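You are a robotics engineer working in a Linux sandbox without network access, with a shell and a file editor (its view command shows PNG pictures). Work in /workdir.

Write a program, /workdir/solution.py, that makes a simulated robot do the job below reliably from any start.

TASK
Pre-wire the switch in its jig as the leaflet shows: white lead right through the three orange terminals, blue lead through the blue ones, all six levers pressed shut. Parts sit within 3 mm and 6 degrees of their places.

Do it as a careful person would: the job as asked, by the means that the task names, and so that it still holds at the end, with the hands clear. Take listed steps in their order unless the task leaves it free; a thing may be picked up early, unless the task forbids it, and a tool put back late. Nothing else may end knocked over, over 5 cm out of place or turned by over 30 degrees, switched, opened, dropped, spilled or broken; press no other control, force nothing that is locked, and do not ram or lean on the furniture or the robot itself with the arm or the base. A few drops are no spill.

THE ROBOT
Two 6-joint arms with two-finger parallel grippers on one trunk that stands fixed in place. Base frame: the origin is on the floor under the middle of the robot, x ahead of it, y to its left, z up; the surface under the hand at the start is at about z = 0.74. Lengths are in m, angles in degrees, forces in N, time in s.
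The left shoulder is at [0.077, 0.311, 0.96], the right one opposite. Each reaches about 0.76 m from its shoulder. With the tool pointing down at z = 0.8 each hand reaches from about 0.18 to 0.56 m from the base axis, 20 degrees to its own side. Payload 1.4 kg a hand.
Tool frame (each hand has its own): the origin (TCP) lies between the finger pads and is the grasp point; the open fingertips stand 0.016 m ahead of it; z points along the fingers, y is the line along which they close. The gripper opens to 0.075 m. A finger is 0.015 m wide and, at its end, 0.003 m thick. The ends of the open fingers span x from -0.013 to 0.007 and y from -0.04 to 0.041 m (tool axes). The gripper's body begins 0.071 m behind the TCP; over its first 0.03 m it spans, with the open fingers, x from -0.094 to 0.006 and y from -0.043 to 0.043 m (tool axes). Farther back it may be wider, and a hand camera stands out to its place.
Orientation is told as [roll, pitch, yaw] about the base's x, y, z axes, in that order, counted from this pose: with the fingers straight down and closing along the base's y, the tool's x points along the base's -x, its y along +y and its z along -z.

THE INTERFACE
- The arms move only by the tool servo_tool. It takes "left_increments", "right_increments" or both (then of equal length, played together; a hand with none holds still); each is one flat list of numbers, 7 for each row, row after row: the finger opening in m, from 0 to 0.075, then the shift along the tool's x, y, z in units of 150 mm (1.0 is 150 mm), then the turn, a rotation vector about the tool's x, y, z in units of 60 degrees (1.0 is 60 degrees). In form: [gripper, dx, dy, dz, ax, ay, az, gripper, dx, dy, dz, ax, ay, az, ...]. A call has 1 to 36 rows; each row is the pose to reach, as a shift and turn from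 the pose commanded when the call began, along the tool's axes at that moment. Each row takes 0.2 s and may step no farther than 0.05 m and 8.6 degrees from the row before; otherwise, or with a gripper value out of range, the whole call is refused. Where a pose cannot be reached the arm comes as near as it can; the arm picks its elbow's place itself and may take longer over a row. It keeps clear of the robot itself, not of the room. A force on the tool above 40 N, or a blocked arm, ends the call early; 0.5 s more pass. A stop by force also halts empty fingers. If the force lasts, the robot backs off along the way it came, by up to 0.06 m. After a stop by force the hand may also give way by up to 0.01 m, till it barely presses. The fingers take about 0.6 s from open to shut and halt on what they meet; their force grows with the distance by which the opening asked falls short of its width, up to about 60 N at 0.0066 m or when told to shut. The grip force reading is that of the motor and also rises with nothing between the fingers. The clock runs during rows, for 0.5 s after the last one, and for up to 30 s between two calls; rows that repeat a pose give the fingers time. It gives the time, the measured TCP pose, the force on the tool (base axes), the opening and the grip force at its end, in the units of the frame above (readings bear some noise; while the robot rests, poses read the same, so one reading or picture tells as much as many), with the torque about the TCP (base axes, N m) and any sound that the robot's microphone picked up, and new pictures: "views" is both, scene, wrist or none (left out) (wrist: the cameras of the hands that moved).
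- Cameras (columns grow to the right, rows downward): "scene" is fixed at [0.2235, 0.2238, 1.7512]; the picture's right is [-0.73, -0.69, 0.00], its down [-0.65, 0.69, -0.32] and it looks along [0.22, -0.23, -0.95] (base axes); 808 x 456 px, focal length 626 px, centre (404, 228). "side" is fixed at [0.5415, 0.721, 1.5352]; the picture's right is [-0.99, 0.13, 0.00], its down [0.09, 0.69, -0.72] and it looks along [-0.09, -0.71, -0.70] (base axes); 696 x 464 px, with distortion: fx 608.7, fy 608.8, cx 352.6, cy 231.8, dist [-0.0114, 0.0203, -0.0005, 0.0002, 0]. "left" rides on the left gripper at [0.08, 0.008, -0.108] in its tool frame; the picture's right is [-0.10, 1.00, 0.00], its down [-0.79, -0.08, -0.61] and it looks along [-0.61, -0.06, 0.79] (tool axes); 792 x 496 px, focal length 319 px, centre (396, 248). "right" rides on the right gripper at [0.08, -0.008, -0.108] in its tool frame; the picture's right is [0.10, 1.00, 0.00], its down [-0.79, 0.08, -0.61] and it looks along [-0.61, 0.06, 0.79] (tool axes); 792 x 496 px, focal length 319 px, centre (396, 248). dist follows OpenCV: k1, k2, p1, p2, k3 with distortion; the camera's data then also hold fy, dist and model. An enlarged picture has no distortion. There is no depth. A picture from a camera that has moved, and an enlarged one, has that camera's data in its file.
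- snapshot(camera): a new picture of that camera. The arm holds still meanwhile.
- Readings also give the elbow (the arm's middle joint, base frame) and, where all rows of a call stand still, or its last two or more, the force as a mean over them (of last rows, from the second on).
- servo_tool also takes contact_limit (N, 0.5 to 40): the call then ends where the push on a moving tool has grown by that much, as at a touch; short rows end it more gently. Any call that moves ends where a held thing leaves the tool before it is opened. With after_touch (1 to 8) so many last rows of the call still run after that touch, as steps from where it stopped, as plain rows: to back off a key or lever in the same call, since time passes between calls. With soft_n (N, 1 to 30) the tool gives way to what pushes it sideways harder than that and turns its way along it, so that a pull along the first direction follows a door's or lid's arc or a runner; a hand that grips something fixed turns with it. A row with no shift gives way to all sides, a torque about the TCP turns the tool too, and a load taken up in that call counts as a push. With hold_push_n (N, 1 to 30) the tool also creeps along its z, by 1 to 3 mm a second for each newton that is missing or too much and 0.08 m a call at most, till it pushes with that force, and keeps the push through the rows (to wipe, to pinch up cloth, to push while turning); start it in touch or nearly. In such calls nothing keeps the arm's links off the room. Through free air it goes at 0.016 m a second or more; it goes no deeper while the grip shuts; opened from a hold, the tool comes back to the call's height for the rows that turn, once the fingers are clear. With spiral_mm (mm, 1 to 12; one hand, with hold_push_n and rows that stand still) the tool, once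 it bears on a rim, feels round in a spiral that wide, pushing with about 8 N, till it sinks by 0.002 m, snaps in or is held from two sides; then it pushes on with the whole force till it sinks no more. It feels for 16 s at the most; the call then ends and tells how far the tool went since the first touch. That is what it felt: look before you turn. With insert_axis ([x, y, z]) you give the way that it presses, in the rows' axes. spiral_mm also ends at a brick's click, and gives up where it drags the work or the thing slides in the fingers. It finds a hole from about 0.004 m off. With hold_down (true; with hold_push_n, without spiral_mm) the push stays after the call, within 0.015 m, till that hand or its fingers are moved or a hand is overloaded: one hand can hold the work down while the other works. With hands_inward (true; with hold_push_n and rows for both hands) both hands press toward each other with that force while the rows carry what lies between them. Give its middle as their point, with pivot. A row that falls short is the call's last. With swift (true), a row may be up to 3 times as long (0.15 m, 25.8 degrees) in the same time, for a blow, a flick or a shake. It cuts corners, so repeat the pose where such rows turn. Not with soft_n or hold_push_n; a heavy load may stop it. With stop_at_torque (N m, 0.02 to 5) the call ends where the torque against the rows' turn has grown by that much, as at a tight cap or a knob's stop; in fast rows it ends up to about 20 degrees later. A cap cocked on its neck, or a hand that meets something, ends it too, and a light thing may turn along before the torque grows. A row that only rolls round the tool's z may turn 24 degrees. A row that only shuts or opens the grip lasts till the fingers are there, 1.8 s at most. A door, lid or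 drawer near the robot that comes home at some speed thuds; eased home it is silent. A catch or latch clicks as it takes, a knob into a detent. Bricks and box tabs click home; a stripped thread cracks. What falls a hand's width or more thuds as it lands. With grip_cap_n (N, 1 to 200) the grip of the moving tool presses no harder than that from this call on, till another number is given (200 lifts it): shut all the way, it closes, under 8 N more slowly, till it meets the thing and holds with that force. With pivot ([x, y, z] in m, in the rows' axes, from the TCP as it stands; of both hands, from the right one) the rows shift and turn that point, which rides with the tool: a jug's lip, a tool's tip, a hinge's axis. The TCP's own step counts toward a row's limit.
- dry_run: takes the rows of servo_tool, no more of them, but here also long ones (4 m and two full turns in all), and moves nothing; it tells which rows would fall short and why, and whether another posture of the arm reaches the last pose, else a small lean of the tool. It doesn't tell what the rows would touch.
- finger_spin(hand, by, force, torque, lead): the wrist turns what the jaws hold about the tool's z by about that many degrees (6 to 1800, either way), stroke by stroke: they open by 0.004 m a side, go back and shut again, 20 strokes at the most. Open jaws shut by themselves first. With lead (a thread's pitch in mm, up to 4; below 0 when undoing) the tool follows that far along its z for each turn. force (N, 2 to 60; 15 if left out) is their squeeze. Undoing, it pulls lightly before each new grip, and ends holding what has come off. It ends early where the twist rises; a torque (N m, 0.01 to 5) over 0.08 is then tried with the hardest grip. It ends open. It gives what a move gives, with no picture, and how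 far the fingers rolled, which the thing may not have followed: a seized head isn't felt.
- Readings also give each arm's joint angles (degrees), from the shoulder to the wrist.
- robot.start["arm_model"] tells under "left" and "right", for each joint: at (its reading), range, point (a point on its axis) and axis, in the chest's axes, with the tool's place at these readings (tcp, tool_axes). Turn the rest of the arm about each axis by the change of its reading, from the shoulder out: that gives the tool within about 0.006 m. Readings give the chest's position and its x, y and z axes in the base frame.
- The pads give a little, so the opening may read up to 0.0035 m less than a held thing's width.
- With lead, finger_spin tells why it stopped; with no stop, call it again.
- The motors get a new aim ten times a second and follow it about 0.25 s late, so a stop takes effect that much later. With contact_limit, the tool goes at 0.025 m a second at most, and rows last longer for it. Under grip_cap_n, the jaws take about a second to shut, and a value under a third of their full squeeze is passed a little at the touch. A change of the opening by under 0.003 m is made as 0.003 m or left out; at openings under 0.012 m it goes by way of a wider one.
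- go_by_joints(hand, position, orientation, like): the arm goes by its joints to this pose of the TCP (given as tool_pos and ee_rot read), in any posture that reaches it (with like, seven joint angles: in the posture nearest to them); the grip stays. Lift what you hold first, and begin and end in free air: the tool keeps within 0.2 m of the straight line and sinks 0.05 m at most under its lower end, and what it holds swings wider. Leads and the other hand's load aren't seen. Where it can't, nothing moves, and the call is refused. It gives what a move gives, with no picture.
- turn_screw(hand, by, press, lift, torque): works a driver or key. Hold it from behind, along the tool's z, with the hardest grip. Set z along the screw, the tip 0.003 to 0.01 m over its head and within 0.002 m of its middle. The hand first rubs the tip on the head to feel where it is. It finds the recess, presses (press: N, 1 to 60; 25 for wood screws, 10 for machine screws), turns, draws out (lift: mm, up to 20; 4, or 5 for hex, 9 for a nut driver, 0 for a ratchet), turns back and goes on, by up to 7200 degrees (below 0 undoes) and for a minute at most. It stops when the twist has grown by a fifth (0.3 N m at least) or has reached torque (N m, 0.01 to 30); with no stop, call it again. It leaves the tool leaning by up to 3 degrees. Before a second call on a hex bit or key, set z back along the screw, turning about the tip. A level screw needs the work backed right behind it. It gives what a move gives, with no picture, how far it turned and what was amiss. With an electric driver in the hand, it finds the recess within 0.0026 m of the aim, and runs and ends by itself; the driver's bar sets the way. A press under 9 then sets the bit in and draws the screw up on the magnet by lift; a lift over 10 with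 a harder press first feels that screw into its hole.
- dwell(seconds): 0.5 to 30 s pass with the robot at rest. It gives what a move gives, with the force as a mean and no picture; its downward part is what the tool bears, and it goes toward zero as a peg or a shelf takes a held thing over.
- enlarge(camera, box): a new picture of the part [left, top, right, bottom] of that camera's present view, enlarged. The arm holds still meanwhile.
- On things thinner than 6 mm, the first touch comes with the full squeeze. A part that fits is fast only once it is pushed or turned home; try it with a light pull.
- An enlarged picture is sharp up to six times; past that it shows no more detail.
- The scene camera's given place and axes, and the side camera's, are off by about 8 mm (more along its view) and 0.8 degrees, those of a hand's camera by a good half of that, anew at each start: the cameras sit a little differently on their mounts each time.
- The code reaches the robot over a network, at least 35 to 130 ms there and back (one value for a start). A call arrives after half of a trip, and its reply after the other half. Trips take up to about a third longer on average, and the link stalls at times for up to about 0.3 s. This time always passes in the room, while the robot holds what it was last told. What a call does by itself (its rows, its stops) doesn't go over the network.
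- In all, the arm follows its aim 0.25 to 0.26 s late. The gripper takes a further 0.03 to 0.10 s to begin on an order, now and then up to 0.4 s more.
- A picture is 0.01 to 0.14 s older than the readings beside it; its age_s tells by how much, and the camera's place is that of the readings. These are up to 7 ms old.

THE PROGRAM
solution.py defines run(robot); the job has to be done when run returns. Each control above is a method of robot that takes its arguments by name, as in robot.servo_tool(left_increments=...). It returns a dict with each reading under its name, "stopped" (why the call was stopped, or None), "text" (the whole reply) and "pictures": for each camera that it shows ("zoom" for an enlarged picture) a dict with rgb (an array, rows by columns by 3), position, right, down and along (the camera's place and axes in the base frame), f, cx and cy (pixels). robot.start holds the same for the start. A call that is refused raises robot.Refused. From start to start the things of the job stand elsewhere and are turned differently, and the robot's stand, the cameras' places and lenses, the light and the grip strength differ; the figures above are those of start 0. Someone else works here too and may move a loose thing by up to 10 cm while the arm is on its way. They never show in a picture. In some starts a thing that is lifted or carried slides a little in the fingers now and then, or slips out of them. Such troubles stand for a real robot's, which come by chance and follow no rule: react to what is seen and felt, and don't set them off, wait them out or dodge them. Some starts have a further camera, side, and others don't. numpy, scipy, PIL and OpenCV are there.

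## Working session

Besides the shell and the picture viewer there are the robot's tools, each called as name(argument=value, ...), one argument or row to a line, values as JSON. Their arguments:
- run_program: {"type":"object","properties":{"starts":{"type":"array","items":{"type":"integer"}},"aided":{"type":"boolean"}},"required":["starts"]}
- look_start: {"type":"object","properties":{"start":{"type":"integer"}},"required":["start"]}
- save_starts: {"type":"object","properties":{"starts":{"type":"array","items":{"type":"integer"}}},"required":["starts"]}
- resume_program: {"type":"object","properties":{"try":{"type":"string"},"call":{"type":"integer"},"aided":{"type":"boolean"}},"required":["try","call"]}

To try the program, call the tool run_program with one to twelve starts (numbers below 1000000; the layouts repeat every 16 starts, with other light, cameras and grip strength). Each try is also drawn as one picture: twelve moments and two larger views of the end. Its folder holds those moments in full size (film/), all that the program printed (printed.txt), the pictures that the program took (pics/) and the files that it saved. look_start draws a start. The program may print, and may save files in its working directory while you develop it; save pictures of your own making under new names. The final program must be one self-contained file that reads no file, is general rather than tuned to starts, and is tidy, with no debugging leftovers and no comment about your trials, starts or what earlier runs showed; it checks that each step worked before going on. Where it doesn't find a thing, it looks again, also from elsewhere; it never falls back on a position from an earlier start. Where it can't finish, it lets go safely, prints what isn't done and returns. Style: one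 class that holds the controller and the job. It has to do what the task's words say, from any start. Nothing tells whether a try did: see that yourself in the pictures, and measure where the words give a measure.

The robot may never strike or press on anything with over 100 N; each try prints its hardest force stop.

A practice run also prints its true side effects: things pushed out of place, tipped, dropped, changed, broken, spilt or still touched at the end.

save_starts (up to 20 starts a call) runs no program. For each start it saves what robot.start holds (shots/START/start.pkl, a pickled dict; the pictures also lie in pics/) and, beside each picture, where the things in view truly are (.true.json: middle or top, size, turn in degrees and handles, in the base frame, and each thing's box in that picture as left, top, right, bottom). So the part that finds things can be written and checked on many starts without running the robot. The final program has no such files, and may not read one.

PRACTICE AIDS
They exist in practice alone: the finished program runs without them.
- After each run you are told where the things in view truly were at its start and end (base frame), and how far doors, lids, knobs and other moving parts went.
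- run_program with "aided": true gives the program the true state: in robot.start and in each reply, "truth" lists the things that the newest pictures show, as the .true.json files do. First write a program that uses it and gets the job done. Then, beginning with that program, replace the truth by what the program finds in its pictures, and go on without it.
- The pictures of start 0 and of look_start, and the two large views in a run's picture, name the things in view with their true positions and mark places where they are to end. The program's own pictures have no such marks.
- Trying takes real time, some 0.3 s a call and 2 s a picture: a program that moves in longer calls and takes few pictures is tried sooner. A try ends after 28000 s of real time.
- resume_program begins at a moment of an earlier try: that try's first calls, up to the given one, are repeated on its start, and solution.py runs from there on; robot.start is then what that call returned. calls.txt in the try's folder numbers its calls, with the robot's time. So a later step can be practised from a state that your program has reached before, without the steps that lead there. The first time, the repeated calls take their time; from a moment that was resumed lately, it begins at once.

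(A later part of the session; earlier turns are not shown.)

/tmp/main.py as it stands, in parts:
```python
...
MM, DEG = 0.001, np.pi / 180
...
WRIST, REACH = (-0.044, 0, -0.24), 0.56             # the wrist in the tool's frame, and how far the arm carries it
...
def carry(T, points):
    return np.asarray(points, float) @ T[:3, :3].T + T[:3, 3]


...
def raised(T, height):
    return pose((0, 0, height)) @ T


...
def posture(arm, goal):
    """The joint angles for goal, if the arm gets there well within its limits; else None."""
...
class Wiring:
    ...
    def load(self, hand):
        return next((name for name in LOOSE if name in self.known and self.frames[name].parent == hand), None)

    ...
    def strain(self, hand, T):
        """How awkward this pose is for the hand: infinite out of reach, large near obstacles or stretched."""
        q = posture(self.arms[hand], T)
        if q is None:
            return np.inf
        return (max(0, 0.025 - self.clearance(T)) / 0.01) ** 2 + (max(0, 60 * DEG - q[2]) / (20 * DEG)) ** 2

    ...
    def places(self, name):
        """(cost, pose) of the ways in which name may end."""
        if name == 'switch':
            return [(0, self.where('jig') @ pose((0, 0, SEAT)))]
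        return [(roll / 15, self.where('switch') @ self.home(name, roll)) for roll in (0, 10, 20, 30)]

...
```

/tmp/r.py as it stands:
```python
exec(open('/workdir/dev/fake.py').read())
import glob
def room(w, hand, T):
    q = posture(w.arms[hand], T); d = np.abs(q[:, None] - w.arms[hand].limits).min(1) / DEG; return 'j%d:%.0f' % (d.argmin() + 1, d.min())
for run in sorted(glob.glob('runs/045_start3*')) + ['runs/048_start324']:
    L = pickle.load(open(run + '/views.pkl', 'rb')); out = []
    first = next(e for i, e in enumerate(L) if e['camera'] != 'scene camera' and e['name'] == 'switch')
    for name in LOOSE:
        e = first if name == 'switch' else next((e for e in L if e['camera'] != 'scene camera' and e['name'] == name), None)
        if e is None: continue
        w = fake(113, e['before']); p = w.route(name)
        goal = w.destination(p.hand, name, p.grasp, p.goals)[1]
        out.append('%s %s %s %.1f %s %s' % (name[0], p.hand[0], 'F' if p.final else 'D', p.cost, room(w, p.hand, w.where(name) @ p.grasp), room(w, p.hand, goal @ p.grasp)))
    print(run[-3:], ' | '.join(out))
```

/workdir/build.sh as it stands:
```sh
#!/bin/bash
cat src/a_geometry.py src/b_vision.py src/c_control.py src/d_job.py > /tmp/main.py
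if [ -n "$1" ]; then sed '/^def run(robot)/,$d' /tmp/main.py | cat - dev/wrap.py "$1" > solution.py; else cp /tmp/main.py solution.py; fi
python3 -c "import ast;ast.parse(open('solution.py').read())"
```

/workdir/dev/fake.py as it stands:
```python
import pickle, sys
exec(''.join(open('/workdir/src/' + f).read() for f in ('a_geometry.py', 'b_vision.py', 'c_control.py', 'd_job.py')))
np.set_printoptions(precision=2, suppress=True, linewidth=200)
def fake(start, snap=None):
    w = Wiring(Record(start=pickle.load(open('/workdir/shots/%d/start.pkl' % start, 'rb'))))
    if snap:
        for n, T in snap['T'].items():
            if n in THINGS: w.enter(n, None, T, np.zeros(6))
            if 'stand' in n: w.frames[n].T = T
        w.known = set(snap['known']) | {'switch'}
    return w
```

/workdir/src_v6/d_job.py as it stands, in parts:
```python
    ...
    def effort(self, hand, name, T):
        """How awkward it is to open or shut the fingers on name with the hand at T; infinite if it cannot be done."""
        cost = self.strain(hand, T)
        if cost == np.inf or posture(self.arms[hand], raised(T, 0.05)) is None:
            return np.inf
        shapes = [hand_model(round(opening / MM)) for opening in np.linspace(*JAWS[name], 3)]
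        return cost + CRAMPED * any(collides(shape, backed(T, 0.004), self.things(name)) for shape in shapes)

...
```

```bash
cd /workdir && python3 - <<'E'
p='src/d_job.py'; s=open(p).read()
a="""        cost = self.strain(hand, T)
        if cost == np.inf or posture(self.arms[hand], raised(T, 0.05)) is None:
            return np.inf
"""
b="""        arm, cost = self.arms[hand], self.strain(hand, T)
        above = None if cost == np.inf else posture(arm, raised(T, 0.05))
        if above is None:
            return np.inf
        cost += 2 * max(0, 1 - np.abs(above - arm.limits.T).min() / (6 * DEG))
"""
assert a in s; open(p,'w').write(s.replace(a,b))
E
python3 /tmp/r.py
```

```text
301 s r F 1.5 j3:41 j3:23 | w r F 0.7 j6:30 j3:23 | b r F 0.7 j6:31 j4:33
302 s l D 5.9 j4:34 j4:30 | w r F 0.7 j4:38 j4:32 | b r F 0.0 j6:40 j4:19
303 s l F 1.8 j3:61 j3:33 | w r F 1.3 j4:28 j3:30 | b r F 0.7 j4:36 j3:21
304 s l F 2.2 j6:3 j3:30 | w r F 0.8 j4:36 j3:19 | b r F 0.7 j4:42 j4:29
305 s l F 1.5 j3:41 j3:24 | w r F 0.0 j6:31 j4:21 | b r F 0.0 j6:33 j4:26
306 s l D 5.0 j4:25 j4:35 | w r F 0.0 j6:24 j4:23 | b r F 0.0 j6:25 j4:28
307 s l F 1.8 j5:59 j3:28 | w r F 1.3 j4:30 j3:33 | b r F 0.7 j4:37 j3:24
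308 s l F 1.5 j5:59 j3:23 | w r F 1.5 j4:28 j3:18 | b r F 1.3 j4:36 j3:28
309 s l D 5.8 j4:40 j4:33 | w r F 0.3 j6:39 j4:15 | b r F 0.0 j6:41 j4:21
310 s l D 7.5 j3:24 j6:21 | w r F 1.3 j4:28 j3:27 | b r F 0.8 j4:36 j3:17
311 s l D 6.5 j4:21 j6:25 | w r F 0.7 j6:31 j3:24 | b r F 0.7 j6:31 j4:34
312 s l F 0.8 j6:38 j3:22 | w r F 2.5 j4:21 j3:12 | b r F 2.0 j4:30 j3:21
324 s l F 1.5 j5:58 j3:23
```

```bash
cd /workdir && cat > /tmp/r2.py <<'E'
exec(open('/workdir/dev/fake.py').read())
L = pickle.load(open('runs/048_start324/views.pkl', 'rb'))
for n in (16, 27):
    e = [e for e in L if e['n'] == n][0]; w = fake(113, e['after']); arm = w.arms['left']
    grasp = inv(e['after']['T']['switch']) @ e['after']['T']['left']; T = w.places('switch')[0][1] @ grasp
    print(arm.limits.T / DEG); arm.limits = arm.limits + [-1, 1]
    for h in (0, .05): print(posture(arm, raised(T, h)) / DEG, norm(carry(inv(arm.stand.T) @ raised(T, h), WRIST) - arm.points[0]))
E
python3 /tmp/r2.py
```

```text
[[-140.  -80.   35.  -81.   10. -111.]
 [ 165.  110.  167.   81.  170.  111.]]
[28.41 66.45 44.55 56.08 96.55 26.85] 0.5249689470258366
[28.39 65.63 34.78 66.67 96.55 26.83] 0.5380655460713432
[[-140.  -80.   35.  -81.   10. -111.]
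 [ 165.  110.  167.   81.  170.  111.]]
[28.72 66.7  44.01 55.68 97.01 28.09] 0.5256414713593591
[28.69 65.99 34.02 66.38 97.   28.06] 0.5386957254650002
```

```bash
cd /workdir && ./build.sh && awk 'length>120' solution.py | wc -l; grep -n -i "debug\|trial\|truth\|open(\|start [0-9]\|runs\b" solution.py; grep -n "print(" solution.py; sed -n 1,70p solution.py; cp solution.py /tmp/final_v7.py; rm -rf src_v7; cp -r src src_v7
```

```text
0
760:        """Goes to start and runs from there to goal. Joints with little to do get a run-up of their own."""
1376:            print('Mishap:', mishap)
1393:            print('Not done:', words)
"""Pre-wires the triple switch: seats it in its jig, threads both leads and shuts the six levers.

Things are found by laying solid models over the pictures. One Kalman filter keeps their poses together with
the errors of the joint readings and of the cameras' mounts. Models are in mm, all else in m and radians.
A model's x points to the dotted end (a lead's: to its tail), its y to the orange side.
"""
from functools import lru_cache, partial
from itertools import product
from types import SimpleNamespace as Record

import cv2
import numpy as np
from numpy.linalg import inv, norm, solve
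from scipy.ndimage import binary_closing, binary_dilation, binary_opening, distance_transform_edt, uniform_filter1d
from scipy.spatial import ConvexHull
from scipy.spatial.transform import Rotation

MM, DEG = 0.001, np.pi / 180

# The bench and the things on it.
BENCH_Z = 0.74
MIDDLE = np.array([0.46, 0, BENCH_Z])               # of the part of the bench that the hands reach
CLUTTER_HEIGHT, LEAFLET_LEAN = 0.09, 20 * DEG
LOOSE = ('switch', 'white', 'blue')
THINGS = ('jig', 'rack', *LOOSE)
SIDES = {'white': 1, 'blue': -1}                    # each lead's side of the switch
BLOCKS = (-19.5, 0, 19.5)                           # the terminal blocks' places along the switch (mm)
LEVERS = [(side, x) for side in (1, -1) for x in BLOCKS]
LEVER_OPEN, LEVER_LENGTH, PIVOT_Y, PIVOT_Z = 60, 17.6, 4.9, 29      # degrees, and mm
SEAT, NOTCH = 18 * MM, 25 * MM                      # heights of the switch in the jig and of the leads in the rack
REST = {'switch': 0, 'white': 1.6 * MM, 'blue': 1.6 * MM}           # and their heights on the bare bench
BARE_END = np.array([-58, 0, 0]) * MM               # a lead's tip in its own frame
HOME, STROKE = (31, 11, 22.5), 54.4                 # mm in the switch: a threaded lead's middle, and its tip's depth
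ENTERED, THROUGH = 7, 52                            # the tip's depths (mm) in the first terminal, and through the last
GIVE = 2.5                                          # mm less that will do once the levers are being shut

# The arms and hands.
HANDS = ('left', 'right')
OTHER = {'left': 'right', 'right': 'left'}
JOINTS = [0, 1, 3, 4, 5, 6]                         # the readings list one fixed joint more
ROW_UNITS = np.repeat([0.15, 60 * DEG], 3)
WRIST, REACH = (-0.044, 0, -0.24), 0.56             # the wrist in the tool's frame, and how far the arm carries it
WIDE, SHUT = 0.075, -0.002                          # the fingers' true openings; the pads give where they meet
TIP = np.array([2, 0, 16]) * MM                     # middle of the fingertips in the tool's frame
PINCH = np.array([3, 0, 12]) * MM                   # the point between the pads that holds a lever
SIGHT = np.array([-0.4, 0, 0.917])                  # a hand camera's line of sight that passes clear of its fingers
STIFFNESS = np.array([80, 80, 80, 10, 10, 10])      # of the joints, N m a radian
PLAY = np.array([.53, 1.3, .8, .65, .67, .68]) * DEG    # first guess of how far friction holds each joint back
OFFSETS = np.array([.9, .9, .9, 3.5, 2, 2.5]) * DEG     # how far the joint readings may be off
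DRIFT = 0.1 * DEG                                   # change of these errors over a radian of travel
RUN_UP = 1.2 * DEG                                  # a joint that has slid this far stops where it is told to
MARGINS = np.array([[8, -8], [8, -8], [33, -8], [7, -7], [8, -8], [7, -7]]) * DEG       # kept from the joints' limits
STRAIGHT = 30 * DEG                                 # the elbow is never stretched beyond this

# How the job is done.
ROUNDS = 24                                         # steps and recoveries before it is given up
LOW_Z, SAFE_Z = BENCH_Z + 0.075, BENCH_Z + 0.135    # the TCP travels this high: with a load over bare bench, and else
JAWS = {'switch': (0.04, WIDE), 'white': (0.001, 0.016), 'blue': (0.001, 0.016)}    # openings: least in a hold, before
DETOUR = 5                                          # what setting a thing down for a new grasp costs in planning
CRAMPED = 20                                        # and what it costs if the fingers would touch something
AIMS = ((0, .3), (0, .8), (.7, .3), (-.7, .3), (0, -.3), (0, 1.3))      # mm beside and above a mouth's axis, in turn
VIEWPOINTS = ((70, 32), (60, 45), (100, 35))        # bearings against the switch and elevations for watching a lead
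ASTRIDE = 0.017                                     # the opening at which the fingers fit between the levers
HOLD_DOWN = 14 * np.array([0, -.46, -.89])          # N on an orange lever that keep the switch flat in its jig

# The pictures.
CELLS = {'jig': 2 * MM, 'rack': 2 * MM, 'switch': 2 * MM, 'white': MM, 'blue': MM}      # grain of the search
FIT_NOISE = np.repeat([0.15 * MM, 0.12 * DEG], 3)
BENCH, WOOD, PALE, ORANGE, BLUE, COPPER, DARK = range(7)
# For each paint, mean and spread of log(r/g), log(b/g) and log(g), taken against the bench's colour.
```

run_program(
  starts=[401,402,403,404,405,406,407,408],
)

```text
start 401: the program ran to its end; ended at 415 s after 253 calls; force stops 0; side effects: none; picture: runs/049_start401/film.png
truly, at the start (base frame, m): lever-terminal switch middle [0.557, 0.097, 0.754], turned -2.0 degrees; white bridge lead middle [0.452, -0.24, 0.765], turned -90.0 degrees; blue bridge lead middle [0.408, -0.24, 0.765], turned -90.0 degrees; grey bell push module middle [0.42, 0.34, 0.757], turned -90.0 degrees; white socket module middle [0.42, 0.285, 0.757], turned -90.0 degrees; red pigtail middle [0.511, 0.334, 0.788], turned -90.0 degrees; brown pigtail middle [0.512, 0.302, 0.788], turned -90.0 degrees; cream switch module middle [0.42, 0.23, 0.757], turned -90.0 degrees; white pigtail middle [0.512, 0.268, 0.788], turned -90.0 degrees; blue pigtail middle [0.547, 0.333, 0.788], turned -90.0 degrees; green pigtail middle [0.547, 0.3, 0.788], turned -90.0 degrees; black pigtail middle [0.548, 0.268, 0.788], turned -90.0 degrees; white face plate middle [0.44, 0.655, 0.757], turned -90.0 degrees; yellow pigtail middle [0.548, 0.236, 0.788], turned -90.0 degrees; third blue terminal lever middle [0.537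, 0.088, 0.776], turned to 60.0 degrees (shut 0.0, open 60.0); second blue terminal lever middle [0.556, 0.087, 0.776], turned to 60.0 degrees (shut 0.0, open 60.0)
truly, at the end (base frame, m): lever-terminal switch middle [0.476, -0.05, 0.772], turned -90.0 degrees; white bridge lead middle [0.487, -0.081, 0.781], turned -90.0 degrees; blue bridge lead middle [0.464, -0.081, 0.781], turned -91.0 degrees; grey bell push module middle [0.42, 0.34, 0.757], turned -90.0 degrees; white socket module middle [0.42, 0.285, 0.757], turned -90.0 degrees; red pigtail middle [0.511, 0.334, 0.788], turned -90.0 degrees; cream switch module middle [0.42, 0.23, 0.757], turned -90.0 degrees; brown pigtail middle [0.512, 0.302, 0.788], turned -90.0 degrees; white face plate middle [0.44, 0.655, 0.757], turned -90.0 degrees; first blue terminal lever middle [0.462, -0.07, 0.787], turned to 0.0 degrees (shut 0.0, open 60.0); white pigtail middle [0.512, 0.268, 0.788], turned -90.0 degrees; blue pigtail middle [0.547, 0.333, 0.788], turned -90.0 degrees; second blue terminal lever middle [0.462, -0.05, 0.787], turned to 0.0 degrees (shut 0.0, open 60.0); first orange terminal lever middle [0.489, -0.07, 0.787], turned to -0.0 degrees (shut 0.0, open 60.0); green pigtail middle [0.547, 0.3, 0.788], turned -90.0 degrees; third blue terminal lever middle [0.462, -0.031, 0.787], turned to 0.0 degrees (shut 0.0, open 60.0)
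truly, parts that move: third blue terminal lever turns from 0 (shut) to 60 (open) degrees: 60 at the start, 0 to 60 on the way, 0 at the end; second blue terminal lever turns from 0 (shut) to 60 (open) degrees: 60 at the start, 0 to 60 on the way, 0 at the end; third orange terminal lever turns from 0 (shut) to 60 (open) degrees: 60 at the start, 0 to 60 on the way, 0 at the end; second orange terminal lever turns from 0 (shut) to 60 (open) degrees: 60 at the start, 0 to 60 on the way, -0 at the end; first blue terminal lever turns from 0 (shut) to 60 (open) degrees: 60 at the start, 0 to 60 on the way, 0 at the end; first orange terminal lever turns from 0 (shut) to 60 (open) degrees: 60 at the start, 0 to 60 on the way, -0 at the end

start 402: the program ran to its end; ended at 559 s after 324 calls; force stops 0; side effects: none; picture: runs/049_start402/film.png
truly, at the start (base frame, m): lever-terminal switch middle [0.438, 0.061, 0.754], turned 129.0 degrees; white bridge lead middle [0.452, -0.29, 0.765], turned -90.0 degrees; blue bridge lead middle [0.408, -0.29, 0.765], turned -90.0 degrees; grey bell push module middle [0.42, 0.29, 0.757], turned -90.0 degrees; white socket module middle [0.42, 0.235, 0.757], turned -90.0 degrees; red pigtail middle [0.511, 0.284, 0.788], turned -90.0 degrees; brown pigtail middle [0.512, 0.252, 0.788], turned -90.0 degrees; cream switch module middle [0.42, 0.18, 0.757], turned -90.0 degrees; blue pigtail middle [0.547, 0.283, 0.788], turned -90.0 degrees; white pigtail middle [0.512, 0.218, 0.788], turned -90.0 degrees; green pigtail middle [0.547, 0.25, 0.788], turned -90.0 degrees; white face plate middle [0.44, 0.605, 0.757], turned -90.0 degrees; black pigtail middle [0.548, 0.218, 0.788], turned -90.0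 degrees; yellow pigtail middle [0.548, 0.186, 0.788], turned -90.0 degrees; first blue terminal lever middle [0.433, 0.082, 0.776], turned to 60.0 degrees (shut 0.0, open 60.0); first orange terminal lever middle [0.418, 0.071, 0.776], turned to 60.0 degrees (shut 0.0, open 60.0)
truly, at the end (base frame, m): lever-terminal switch middle [0.475, -0.1, 0.772], turned 90.0 degrees; white bridge lead middle [0.37, 0.003, 0.742], turned 89.0 degrees; blue bridge lead middle [0.408, -0.29, 0.765], turned -90.0 degrees; grey bell push module middle [0.42, 0.29, 0.757], turned -90.0 degrees; third orange terminal lever middle [0.465, -0.119, 0.794], turned to 60.0 degrees (shut 0.0, open 60.0); white face plate middle [0.44, 0.605, 0.757], turned -90.0 degrees; second orange terminal lever middle [0.465, -0.1, 0.794], turned to 60.0 degrees (shut 0.0, open 60.0); third blue terminal lever middle [0.484, -0.119, 0.794], turned to 60.0 degrees (shut 0.0, open 60.0); white socket module middle [0.42, 0.235, 0.757], turned -90.0 degrees; second blue terminal lever middle [0.484, -0.1, 0.794], turned to 60.0 degrees (shut 0.0, open 60.0); first orange terminal lever middle [0.465, -0.08, 0.794], turned to 60.0 degrees (shut 0.0, open 60.0); first blue terminal lever middle [0.484, -0.08, 0.794], turned to 60.0 degrees (shut 0.0, open 60.0); red pigtail middle [0.511, 0.284, 0.788], turned -90.0 degrees; brown pigtail middle [0.512, 0.252, 0.788], turned -90.0 degrees; cream switch module middle [0.42, 0.18, 0.757], turned -90.0 degrees; blue pigtail middle [0.547, 0.283, 0.788], turned -90.0 degrees
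truly, parts that move: first blue terminal lever turns from 0 (shut) to 60 (open) degrees: 60 at the start, 60 to 60 on the way, 60 at the end; first orange terminal lever turns from 0 (shut) to 60 (open) degrees: 60 at the start, 60 to 60 on the way, 60 at the end; third orange terminal lever turns from 0 (shut) to 60 (open) degrees: 60 at the start, 60 to 60 on the way, 60 at the end; second orange terminal lever turns from 0 (shut) to 60 (open) degrees: 60 at the start, 60 to 60 on the way, 60 at the end; third blue terminal lever turns from 0 (shut) to 60 (open) degrees: 60 at the start, 60 to 60 on the way, 60 at the end; second blue terminal lever turns from 0 (shut) to 60 (open) degrees: 60 at the start, 60 to 60 on the way, 60 at the end
Mishap: the fingers got no hold of the white
Mishap: the fingers got no hold of the white
Mishap: the fingers got no hold of the white
Mishap: the white is not where it was
Mishap: the white is not where it was
Mishap: the white is not where it was
Mishap: the white is not where it was
Mishap: the white is not where it was
Mishap: the white is not where it was
Mishap: the white is not where it was
Mishap: the white is not where it was
Mishap: the white is not where it was
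Mishap: the white is not where it was
Mishap: the white is not where it was
Mishap: the white is not where it was
Mishap: the white is not where it was
Mishap: the white is not where it was
Mishap: the white is not where it was
Mishap: the white is not where it was
Mishap: the white is not where it was
Mishap: the white is not where it was
Mishap: the white is not where it was
Not done: thread the white lead
Not done: shut the levers on the white lead
Not done: thread the blue lead
Not done: shut the levers on the blue lead

start 403: the program ran to its end; ended at 432 s after 272 calls; force stops 0; side effects: none; picture: runs/049_start403/film.png
truly, at the start (base frame, m): lever-terminal switch middle [0.497, 0.184, 0.754], turned -147.0 degrees; white bridge lead middle [0.502, -0.19, 0.765], turned -90.0 degrees; blue bridge lead middle [0.458, -0.19, 0.765], turned -90.0 degrees; grey bell push module middle [0.47, 0.39, 0.757], turned -90.0 degrees; white socket module middle [0.47, 0.335, 0.757], turned -90.0 degrees; cream switch module middle [0.47, 0.28, 0.757], turned -90.0 degrees; red pigtail middle [0.561, 0.384, 0.788], turned -90.0 degrees; brown pigtail middle [0.562, 0.352, 0.788], turned -90.0 degrees; white pigtail middle [0.562, 0.318, 0.788], turned -90.0 degrees; blue pigtail middle [0.597, 0.383, 0.788], turned -90.0 degrees; green pigtail middle [0.597, 0.35, 0.788], turned -90.0 degrees; first blue terminal lever middle [0.475, 0.182, 0.776], turned to 60.0 degrees (shut 0.0, open 60.0); second blue terminal lever middle [0.492, 0.192, 0.776], turned to 60.0 degrees (shut 0.0, open 60.0); third blue terminal lever middle [0.508, 0.203, 0.776], turned to 60.0 degrees (shut 0.0, open 60.0); black pigtail middle [0.598, 0.318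, 0.788], turned -90.0 degrees; first orange terminal lever middle [0.486, 0.166, 0.776], turned to 60.0 degrees (shut 0.0, open 60.0)
truly, at the end (base frame, m): lever-terminal switch middle [0.525, 0.0, 0.772], turned -90.0 degrees; white bridge lead middle [0.535, -0.03, 0.781], turned -91.0 degrees; blue bridge lead middle [0.514, -0.03, 0.781], turned -90.0 degrees; grey bell push module middle [0.47, 0.39, 0.757], turned -90.0 degrees; white socket module middle [0.47, 0.335, 0.757], turned -90.0 degrees; cream switch module middle [0.47, 0.28, 0.757], turned -90.0 degrees; red pigtail middle [0.561, 0.384, 0.788], turned -90.0 degrees; brown pigtail middle [0.562, 0.352, 0.788], turned -90.0 degrees; white pigtail middle [0.562, 0.318, 0.788], turned -90.0 degrees; blue pigtail middle [0.597, 0.383, 0.788], turned -90.0 degrees; green pigtail middle [0.597, 0.35, 0.788], turned -90.0 degrees; white face plate middle [0.49, 0.705, 0.757], turned -90.0 degrees; first blue terminal lever middle [0.511, -0.019, 0.787], turned to 0.0 degrees (shut 0.0, open 60.0); black pigtail middle [0.598, 0.318, 0.788], turned -90.0 degrees; yellow pigtail middle [0.598, 0.286, 0.788], turned -90.0 degrees; second blue terminal lever middle [0.511, 0.0, 0.787], turned to 0.0 degrees (shut 0.0, open 60.0)
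truly, parts that move: first blue terminal lever turns from 0 (shut) to 60 (open) degrees: 60 at the start, 0 to 60 on the way, 0 at the end; second blue terminal lever turns from 0 (shut) to 60 (open) degrees: 60 at the start, 0 to 60 on the way, 0 at the end; third blue terminal lever turns from 0 (shut) to 60 (open) degrees: 60 at the start, 0.4 to 60 on the way, 0.4 at the end; first orange terminal lever turns from 0 (shut) to 60 (open) degrees: 60 at the start, 0 to 60 on the way, -0 at the end; second orange terminal lever turns from 0 (shut) to 60 (open) degrees: 60 at the start, 0 to 60 on the way, -0 at the end; third orange terminal lever turns from 0 (shut) to 60 (open) degrees: 60 at the start, 0 to 60 on the way, 0 at the end

start 404: the program ran to its end; ended at 387 s after 237 calls; force stops 0; side effects: none; picture: runs/049_start404/film.png
truly, at the start (base frame, m): lever-terminal switch middle [0.504, 0.208, 0.754], turned -54.0 degrees; white bridge lead middle [0.502, -0.14, 0.765], turned -90.0 degrees; blue bridge lead middle [0.458, -0.14, 0.765], turned -90.0 degrees; grey bell push module middle [0.47, 0.44, 0.757], turned -90.0 degrees; white socket module middle [0.47, 0.385, 0.757], turned -90.0 degrees; cream switch module middle [0.47, 0.33, 0.757], turned -90.0 degrees; red pigtail middle [0.561, 0.434, 0.788], turned -90.0 degrees; brown pigtail middle [0.561, 0.403, 0.788], turned -90.0 degrees; white pigtail middle [0.562, 0.368, 0.788], turned -90.0 degrees; third blue terminal lever middle [0.485, 0.218, 0.776], turned to 60.0 degrees (shut 0.0, open 60.0); blue pigtail middle [0.597, 0.434, 0.788], turned -90.0 degrees; third orange terminal lever middle [0.5, 0.229, 0.776], turned to 60.0 degrees (shut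 0.0, open 60.0); green pigtail middle [0.597, 0.4, 0.788], turned -90.0 degrees; black pigtail middle [0.598, 0.368, 0.788], turned -90.0 degrees; second blue terminal lever middle [0.496, 0.203, 0.776], turned to 60.0 degrees (shut 0.0, open 60.0); second orange terminal lever middle [0.511, 0.214, 0.776], turned to 60.0 degrees (shut 0.0, open 60.0)
truly, at the end (base frame, m): lever-terminal switch middle [0.525, 0.051, 0.772], turned -91.0 degrees; white bridge lead middle [0.535, 0.02, 0.781], turned -91.0 degrees; blue bridge lead middle [0.513, 0.02, 0.781], turned -91.0 degrees; grey bell push module middle [0.47, 0.44, 0.757], turned -90.0 degrees; white socket module middle [0.47, 0.385, 0.757], turned -90.0 degrees; cream switch module middle [0.47, 0.33, 0.757], turned -90.0 degrees; red pigtail middle [0.561, 0.434, 0.788], turned -90.0 degrees; brown pigtail middle [0.561, 0.403, 0.788], turned -90.0 degrees; white pigtail middle [0.562, 0.368, 0.788], turned -90.0 degrees; blue pigtail middle [0.597, 0.434, 0.788], turned -90.0 degrees; green pigtail middle [0.597, 0.4, 0.788], turned -90.0 degrees; black pigtail middle [0.598, 0.368, 0.788], turned -90.0 degrees; yellow pigtail middle [0.598, 0.336, 0.788], turned -90.0 degrees; first blue terminal lever middle [0.511, 0.031, 0.787], turned to 0.0 degrees (shut 0.0, open 60.0); white face plate middle [0.49, 0.755, 0.757], turned -90.0 degrees; second blue terminal lever middle [0.511, 0.051, 0.787], turned to 0.0 degrees (shut 0.0, open 60.0)
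truly, parts that move: third blue terminal lever turns from 0 (shut) to 60 (open) degrees: 60 at the start, 0 to 60 on the way, 0 at the end; third orange terminal lever turns from 0 (shut) to 60 (open) degrees: 60 at the start, 0 to 60 on the way, 0 at the end; second blue terminal lever turns from 0 (shut) to 60 (open) degrees: 60 at the start, 0 to 60 on the way, 0 at the end; second orange terminal lever turns from 0 (shut) to 60 (open) degrees: 60 at the start, 0 to 60 on the way, -0 at the end; first blue terminal lever turns from 0 (shut) to 60 (open) degrees: 60 at the start, 0 to 60 on the way, 0 at the end; first orange terminal lever turns from 0 (shut) to 60 (open) degrees: 60 at the start, 0 to 60 on the way, -0 at the end

start 405: the program ran to its end; ended at 444 s after 274 calls; force stops 0; side effects: none; picture: runs/049_start405/film.png
truly, at the start (base frame, m): lever-terminal switch middle [0.423, 0.184, 0.754], turned 98.0 degrees; white bridge lead middle [0.452, -0.19, 0.765], turned -90.0 degrees; blue bridge lead middle [0.408, -0.19, 0.765], turned -90.0 degrees; third orange terminal lever middle [0.416, 0.163, 0.776], turned to 60.0 degrees (shut 0.0, open 60.0); second orange terminal lever middle [0.414, 0.183, 0.776], turned to 60.0 degrees (shut 0.0, open 60.0); third blue terminal lever middle [0.435, 0.166, 0.776], turned to 60.0 degrees (shut 0.0, open 60.0); first orange terminal lever middle [0.411, 0.202, 0.776], turned to 60.0 degrees (shut 0.0, open 60.0); second blue terminal lever middle [0.432, 0.185, 0.776], turned to 60.0 degrees (shut 0.0, open 60.0); first blue terminal lever middle [0.43, 0.205, 0.776], turned to 60.0 degrees (shut 0.0, open 60.0); cream switch module middle [0.42, 0.28, 0.757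], turned -90.0 degrees; triple switch leaflet middle [0.65, -0.135, 0.873], turned -90.0 degrees; white socket module middle [0.42, 0.335, 0.757], turned -90.0 degrees; white pigtail middle [0.512, 0.318, 0.788], turned -90.0 degrees; yellow pigtail middle [0.548, 0.286, 0.788], turned -90.0 degrees; black pigtail middle [0.548, 0.318, 0.788], turned -90.0 degrees; brown pigtail middle [0.512, 0.352, 0.788], turned -90.0 degrees
truly, at the end (base frame, m): lever-terminal switch middle [0.475, 0.0, 0.772], turned -89.0 degrees; white bridge lead middle [0.486, -0.031, 0.781], turned -90.0 degrees; blue bridge lead middle [0.464, -0.031, 0.781], turned -90.0 degrees; grey bell push module middle [0.42, 0.39, 0.757], turned -90.0 degrees; white socket module middle [0.42, 0.335, 0.757], turned -90.0 degrees; cream switch module middle [0.42, 0.28, 0.757], turned -90.0 degrees; red pigtail middle [0.511, 0.384, 0.788], turned -90.0 degrees; brown pigtail middle [0.512, 0.352, 0.788], turned -90.0 degrees; white pigtail middle [0.512, 0.318, 0.788], turned -90.0 degrees; blue pigtail middle [0.547, 0.383, 0.788], turned -90.0 degrees; green pigtail middle [0.547, 0.35, 0.788], turned -90.0 degrees; black pigtail middle [0.548, 0.318, 0.788], turned -90.0 degrees; white face plate middle [0.44, 0.705, 0.757], turned -90.0 degrees; yellow pigtail middle [0.548, 0.286, 0.788], turned -90.0 degrees; first blue terminal lever middle [0.461, -0.02, 0.787], turned to 0.0 degrees (shut 0.0, open 60.0); second blue terminal lever middle [0.461, -0.001, 0.787], turned to 0.0 degrees (shut 0.0, open 60.0)
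truly, parts that move: third orange terminal lever turns from 0 (shut) to 60 (open) degrees: 60 at the start, 0 to 60 on the way, 0 at the end; second orange terminal lever turns from 0 (shut) to 60 (open) degrees: 60 at the start, 0 to 60 on the way, -0 at the end; third blue terminal lever turns from 0 (shut) to 60 (open) degrees: 60 at the start, 0 to 60 on the way, 0 at the end; first orange terminal lever turns from 0 (shut) to 60 (open) degrees: 60 at the start, 0 to 60 on the way, -0 at the end; second blue terminal lever turns from 0 (shut) to 60 (open) degrees: 60 at the start, 0 to 60 on the way, 0 at the end; first blue terminal lever turns from 0 (shut) to 60 (open) degrees: 60 at the start, 0 to 60 on the way, 0 at the end

start 406: the program ran to its end; ended at 494 s after 295 calls; force stops 0; side effects: none; picture: runs/049_start406/film.png
truly, at the start (base frame, m): lever-terminal switch middle [0.568, 0.193, 0.754], turned 163.0 degrees; white bridge lead middle [0.502, -0.19, 0.765], turned -90.0 degrees; blue bridge lead middle [0.458, -0.19, 0.765], turned -90.0 degrees; grey bell push module middle [0.47, 0.39, 0.757], turned -90.0 degrees; white socket module middle [0.47, 0.335, 0.757], turned -90.0 degrees; cream switch module middle [0.47, 0.28, 0.757], turned -90.0 degrees; red pigtail middle [0.561, 0.384, 0.788], turned -90.0 degrees; brown pigtail middle [0.562, 0.352, 0.788], turned -90.0 degrees; white pigtail middle [0.562, 0.318, 0.788], turned -90.0 degrees; blue pigtail middle [0.597, 0.383, 0.788], turned -90.0 degrees; green pigtail middle [0.597, 0.35, 0.788], turned -90.0 degrees; black pigtail middle [0.598, 0.318, 0.788], turned -90.0 degrees; yellow pigtail middle [0.598, 0.286, 0.788], turned -90.0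 degrees; white face plate middle [0.49, 0.705, 0.757], turned -90.0 degrees; first blue terminal lever middle [0.552, 0.207, 0.776], turned to 60.0 degrees (shut 0.0, open 60.0); first orange terminal lever middle [0.546, 0.189, 0.776], turned to 60.0 degrees (shut 0.0, open 60.0)
truly, at the end (base frame, m): lever-terminal switch middle [0.525, 0.001, 0.772], turned -90.0 degrees; white bridge lead middle [0.535, -0.03, 0.781], turned -91.0 degrees; blue bridge lead middle [0.514, -0.03, 0.781], turned -91.0 degrees; grey bell push module middle [0.47, 0.39, 0.757], turned -90.0 degrees; white socket module middle [0.47, 0.335, 0.757], turned -90.0 degrees; cream switch module middle [0.47, 0.28, 0.757], turned -90.0 degrees; red pigtail middle [0.561, 0.384, 0.788], turned -90.0 degrees; brown pigtail middle [0.562, 0.352, 0.788], turned -90.0 degrees; white pigtail middle [0.562, 0.318, 0.788], turned -90.0 degrees; blue pigtail middle [0.597, 0.383, 0.788], turned -90.0 degrees; green pigtail middle [0.597, 0.35, 0.788], turned -90.0 degrees; white face plate middle [0.49, 0.705, 0.757], turned -90.0 degrees; black pigtail middle [0.598, 0.318, 0.788], turned -90.0 degrees; first blue terminal lever middle [0.511, -0.019, 0.787], turned to 0.0 degrees (shut 0.0, open 60.0); yellow pigtail middle [0.598, 0.286, 0.788], turned -90.0 degrees; second blue terminal lever middle [0.511, 0.001, 0.787], turned to 0.0 degrees (shut 0.0, open 60.0)
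truly, parts that move: first blue terminal lever turns from 0 (shut) to 60 (open) degrees: 60 at the start, 0 to 60 on the way, 0 at the end; first orange terminal lever turns from 0 (shut) to 60 (open) degrees: 60 at the start, 0 to 60 on the way, -0 at the end; second orange terminal lever turns from 0 (shut) to 60 (open) degrees: 60 at the start, 0 to 60 on the way, -0 at the end; third orange terminal lever turns from 0 (shut) to 60 (open) degrees: 60 at the start, 0 to 60 on the way, 0 at the end; second blue terminal lever turns from 0 (shut) to 60 (open) degrees: 60 at the start, 0 to 60 on the way, 0 at the end; third blue terminal lever turns from 0 (shut) to 60 (open) degrees: 60 at the start, 0 to 60 on the way, 0.2 at the end

start 407: the program ran to its end; ended at 438 s after 265 calls; force stops 0; side effects: none; picture: runs/049_start407/film.png
truly, at the start (base frame, m): lever-terminal switch middle [0.509, 0.111, 0.754], turned 69.0 degrees; white bridge lead middle [0.502, -0.24, 0.765], turned -90.0 degrees; blue bridge lead middle [0.458, -0.24, 0.765], turned -90.0 degrees; grey bell push module middle [0.47, 0.34, 0.757], turned -90.0 degrees; white socket module middle [0.47, 0.285, 0.757], turned -90.0 degrees; cream switch module middle [0.47, 0.23, 0.757], turned -90.0 degrees; red pigtail middle [0.561, 0.334, 0.788], turned -90.0 degrees; brown pigtail middle [0.562, 0.302, 0.788], turned -90.0 degrees; white pigtail middle [0.562, 0.268, 0.788], turned -90.0 degrees; blue pigtail middle [0.597, 0.333, 0.788], turned -90.0 degrees; green pigtail middle [0.597, 0.3, 0.788], turned -90.0 degrees; white face plate middle [0.49, 0.655, 0.757], turned -90.0 degrees; black pigtail middle [0.598, 0.268, 0.788], turned -90.0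 degrees; yellow pigtail middle [0.598, 0.236, 0.788], turned -90.0 degrees; first orange terminal lever middle [0.507, 0.133, 0.776], turned to 60.0 degrees (shut 0.0, open 60.0); second orange terminal lever middle [0.5, 0.114, 0.776], turned to 60.0 degrees (shut 0.0, open 60.0)
truly, at the end (base frame, m): lever-terminal switch middle [0.526, -0.049, 0.772], turned -90.0 degrees; white bridge lead middle [0.536, -0.08, 0.781], turned -91.0 degrees; blue bridge lead middle [0.514, -0.08, 0.781], turned -91.0 degrees; grey bell push module middle [0.47, 0.34, 0.757], turned -90.0 degrees; white socket module middle [0.47, 0.285, 0.757], turned -90.0 degrees; cream switch module middle [0.47, 0.23, 0.757], turned -90.0 degrees; white face plate middle [0.49, 0.655, 0.757], turned -90.0 degrees; red pigtail middle [0.561, 0.334, 0.788], turned -90.0 degrees; first blue terminal lever middle [0.512, -0.069, 0.787], turned to 0.0 degrees (shut 0.0, open 60.0); brown pigtail middle [0.562, 0.302, 0.788], turned -90.0 degrees; second blue terminal lever middle [0.512, -0.049, 0.787], turned to 0.0 degrees (shut 0.0, open 60.0); first orange terminal lever middle [0.539, -0.069, 0.787], turned to -0.0 degrees (shut 0.0, open 60.0); white pigtail middle [0.562, 0.268, 0.788], turned -90.0 degrees; third blue terminal lever middle [0.512, -0.03, 0.787], turned to 0.0 degrees (shut 0.0, open 60.0); blue pigtail middle [0.597, 0.333, 0.788], turned -90.0 degrees; second orange terminal lever middle [0.539, -0.049, 0.787], turned to -0.0 degrees (shut 0.0, open 60.0)
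truly, parts that move: first orange terminal lever turns from 0 (shut) to 60 (open) degrees: 60 at the start, 0 to 60 on the way, -0 at the end; second orange terminal lever turns from 0 (shut) to 60 (open) degrees: 60 at the start, 0 to 60 on the way, -0 at the end; third blue terminal lever turns from 0 (shut) to 60 (open) degrees: 60 at the start, 0 to 60 on the way, 0 at the end; third orange terminal lever turns from 0 (shut) to 60 (open) degrees: 60 at the start, 0 to 60 on the way, 0 at the end; second blue terminal lever turns from 0 (shut) to 60 (open) degrees: 60 at the start, 0 to 60 on the way, 0 at the end; first blue terminal lever turns from 0 (shut) to 60 (open) degrees: 60 at the start, 0 to 60 on the way, 0 at the end

start 408: the program ran to its end; ended at 504 s after 287 calls; force stops 0; side effects: none; picture: runs/049_start408/film.png
truly, at the start (base frame, m): lever-terminal switch middle [0.496, 0.293, 0.754], turned 73.0 degrees; white bridge lead middle [0.502, -0.09, 0.765], turned -90.0 degrees; blue bridge lead middle [0.458, -0.09, 0.765], turned -90.0 degrees; grey bell push module middle [0.47, 0.49, 0.757], turned -90.0 degrees; white socket module middle [0.47, 0.435, 0.757], turned -90.0 degrees; cream switch module middle [0.47, 0.38, 0.757], turned -90.0 degrees; first orange terminal lever middle [0.493, 0.315, 0.776], turned to 60.0 degrees (shut 0.0, open 60.0); second orange terminal lever middle [0.487, 0.296, 0.776], turned to 60.0 degrees (shut 0.0, open 60.0); red pigtail middle [0.561, 0.484, 0.788], turned -90.0 degrees; brown pigtail middle [0.561, 0.453, 0.788], turned -90.0 degrees; third orange terminal lever middle [0.481, 0.277, 0.776], turned to 60.0 degrees (shut 0.0, open 60.0); white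 pigtail middle [0.562, 0.418, 0.788], turned -90.0 degrees; first blue terminal lever middle [0.511, 0.309, 0.776], turned to 60.0 degrees (shut 0.0, open 60.0); second blue terminal lever middle [0.505, 0.291, 0.776], turned to 60.0 degrees (shut 0.0, open 60.0); third blue terminal lever middle [0.499, 0.272, 0.776], turned to 60.0 degrees (shut 0.0, open 60.0); blue pigtail middle [0.597, 0.484, 0.788], turned -90.0 degrees
truly, at the end (base frame, m): lever-terminal switch middle [0.365, 0.048, 0.765], turned -34.0 degrees; white bridge lead middle [0.399, 0.008, 0.77], turned -35.0 degrees; blue bridge lead middle [0.458, -0.09, 0.765], turned -90.0 degrees; white socket module middle [0.47, 0.435, 0.757], turned -90.0 degrees; grey bell push module middle [0.47, 0.49, 0.757], turned -90.0 degrees; cream switch module middle [0.47, 0.38, 0.757], turned -90.0 degrees; brown pigtail middle [0.561, 0.453, 0.788], turned -90.0 degrees; red pigtail middle [0.561, 0.484, 0.788], turned -90.0 degrees; first orange terminal lever middle [0.367, 0.017, 0.765], turned to 60.0 degrees (shut 0.0, open 60.0); white pigtail middle [0.562, 0.418, 0.788], turned -90.0 degrees; second orange terminal lever middle [0.351, 0.028, 0.765], turned to 60.0 degrees (shut 0.0, open 60.0); third orange terminal lever middle [0.335, 0.039, 0.765], turned to 60.0 degrees (shut 0.0, open 60.0); first blue terminal lever middle [0.371, 0.022, 0.748], turned to 60.0 degrees (shut 0.0, open 60.0); second blue terminal lever middle [0.355, 0.033, 0.748], turned to 60.0 degrees (shut 0.0, open 60.0); third blue terminal lever middle [0.339, 0.044, 0.748], turned to 60.0 degrees (shut 0.0, open 60.0); green pigtail middle [0.597, 0.45, 0.788], turned -90.0 degrees
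truly, parts that move: first orange terminal lever turns from 0 (shut) to 60 (open) degrees: 60 at the start, 60 to 60 on the way, 60 at the end; second orange terminal lever turns from 0 (shut) to 60 (open) degrees: 60 at the start, 60 to 60 on the way, 60 at the end; third orange terminal lever turns from 0 (shut) to 60 (open) degrees: 60 at the start, 60 to 60 on the way, 60 at the end; first blue terminal lever turns from 0 (shut) to 60 (open) degrees: 60 at the start, 60 to 60 on the way, 60 at the end; second blue terminal lever turns from 0 (shut) to 60 (open) degrees: 60 at the start, 60 to 60 on the way, 60 at the end; third blue terminal lever turns from 0 (shut) to 60 (open) degrees: 60 at the start, 60 to 60 on the way, 60 at the end
Mishap: the white lead does not come in line
Mishap: the white is not where it was put
Mishap: the switch is nowhere to be seen
Mishap: the switch is nowhere to be seen
Mishap: the switch is nowhere to be seen
Not done: seat the switch in the jig
Not done: thread the white lead
Not done: shut the levers on the white lead
Not done: thread the blue lead
Not done: shut the levers on the blue lead
```

```bash
cd /workdir && ls && wc -l src/*.py && ls runs | tail -12 && cat runs/049_start402/printed.txt | head -50
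```

```text
build.sh
dev
mont.py
pics
runs
shots
solution.py
src
src_v4
src_v5
src_v6
src_v7
start0
  274 src/a_geometry.py
  181 src/b_vision.py
  428 src/c_control.py
  514 src/d_job.py
 1397 total
048_start321
048_start322
048_start323
048_start324
049_start401
049_start402
049_start403
049_start404
049_start405
049_start406
049_start407
049_start408
Mishap: the fingers got no hold of the white
Mishap: the fingers got no hold of the white
Mishap: the fingers got no hold of the white
Mishap: the white is not where it was
Mishap: the white is not where it was
Mishap: the white is not where it was
Mishap: the white is not where it was
Mishap: the white is not where it was
Mishap: the white is not where it was
Mishap: the white is not where it was
Mishap: the white is not where it was
Mishap: the white is not where it was
Mishap: the white is not where it was
Mishap: the white is not where it was
Mishap: the white is not where it was
Mishap: the white is not where it was
Mishap: the white is not where it was
Mishap: the white is not where it was
Mishap: the white is not where it was
Mishap: the white is not where it was
Mishap: the white is not where it was
Mishap: the white is not where it was
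Not done: thread the white lead
Not done: shut the levers on the white lead
Not done: thread the blue lead
Not done: shut the levers on the blue lead
```

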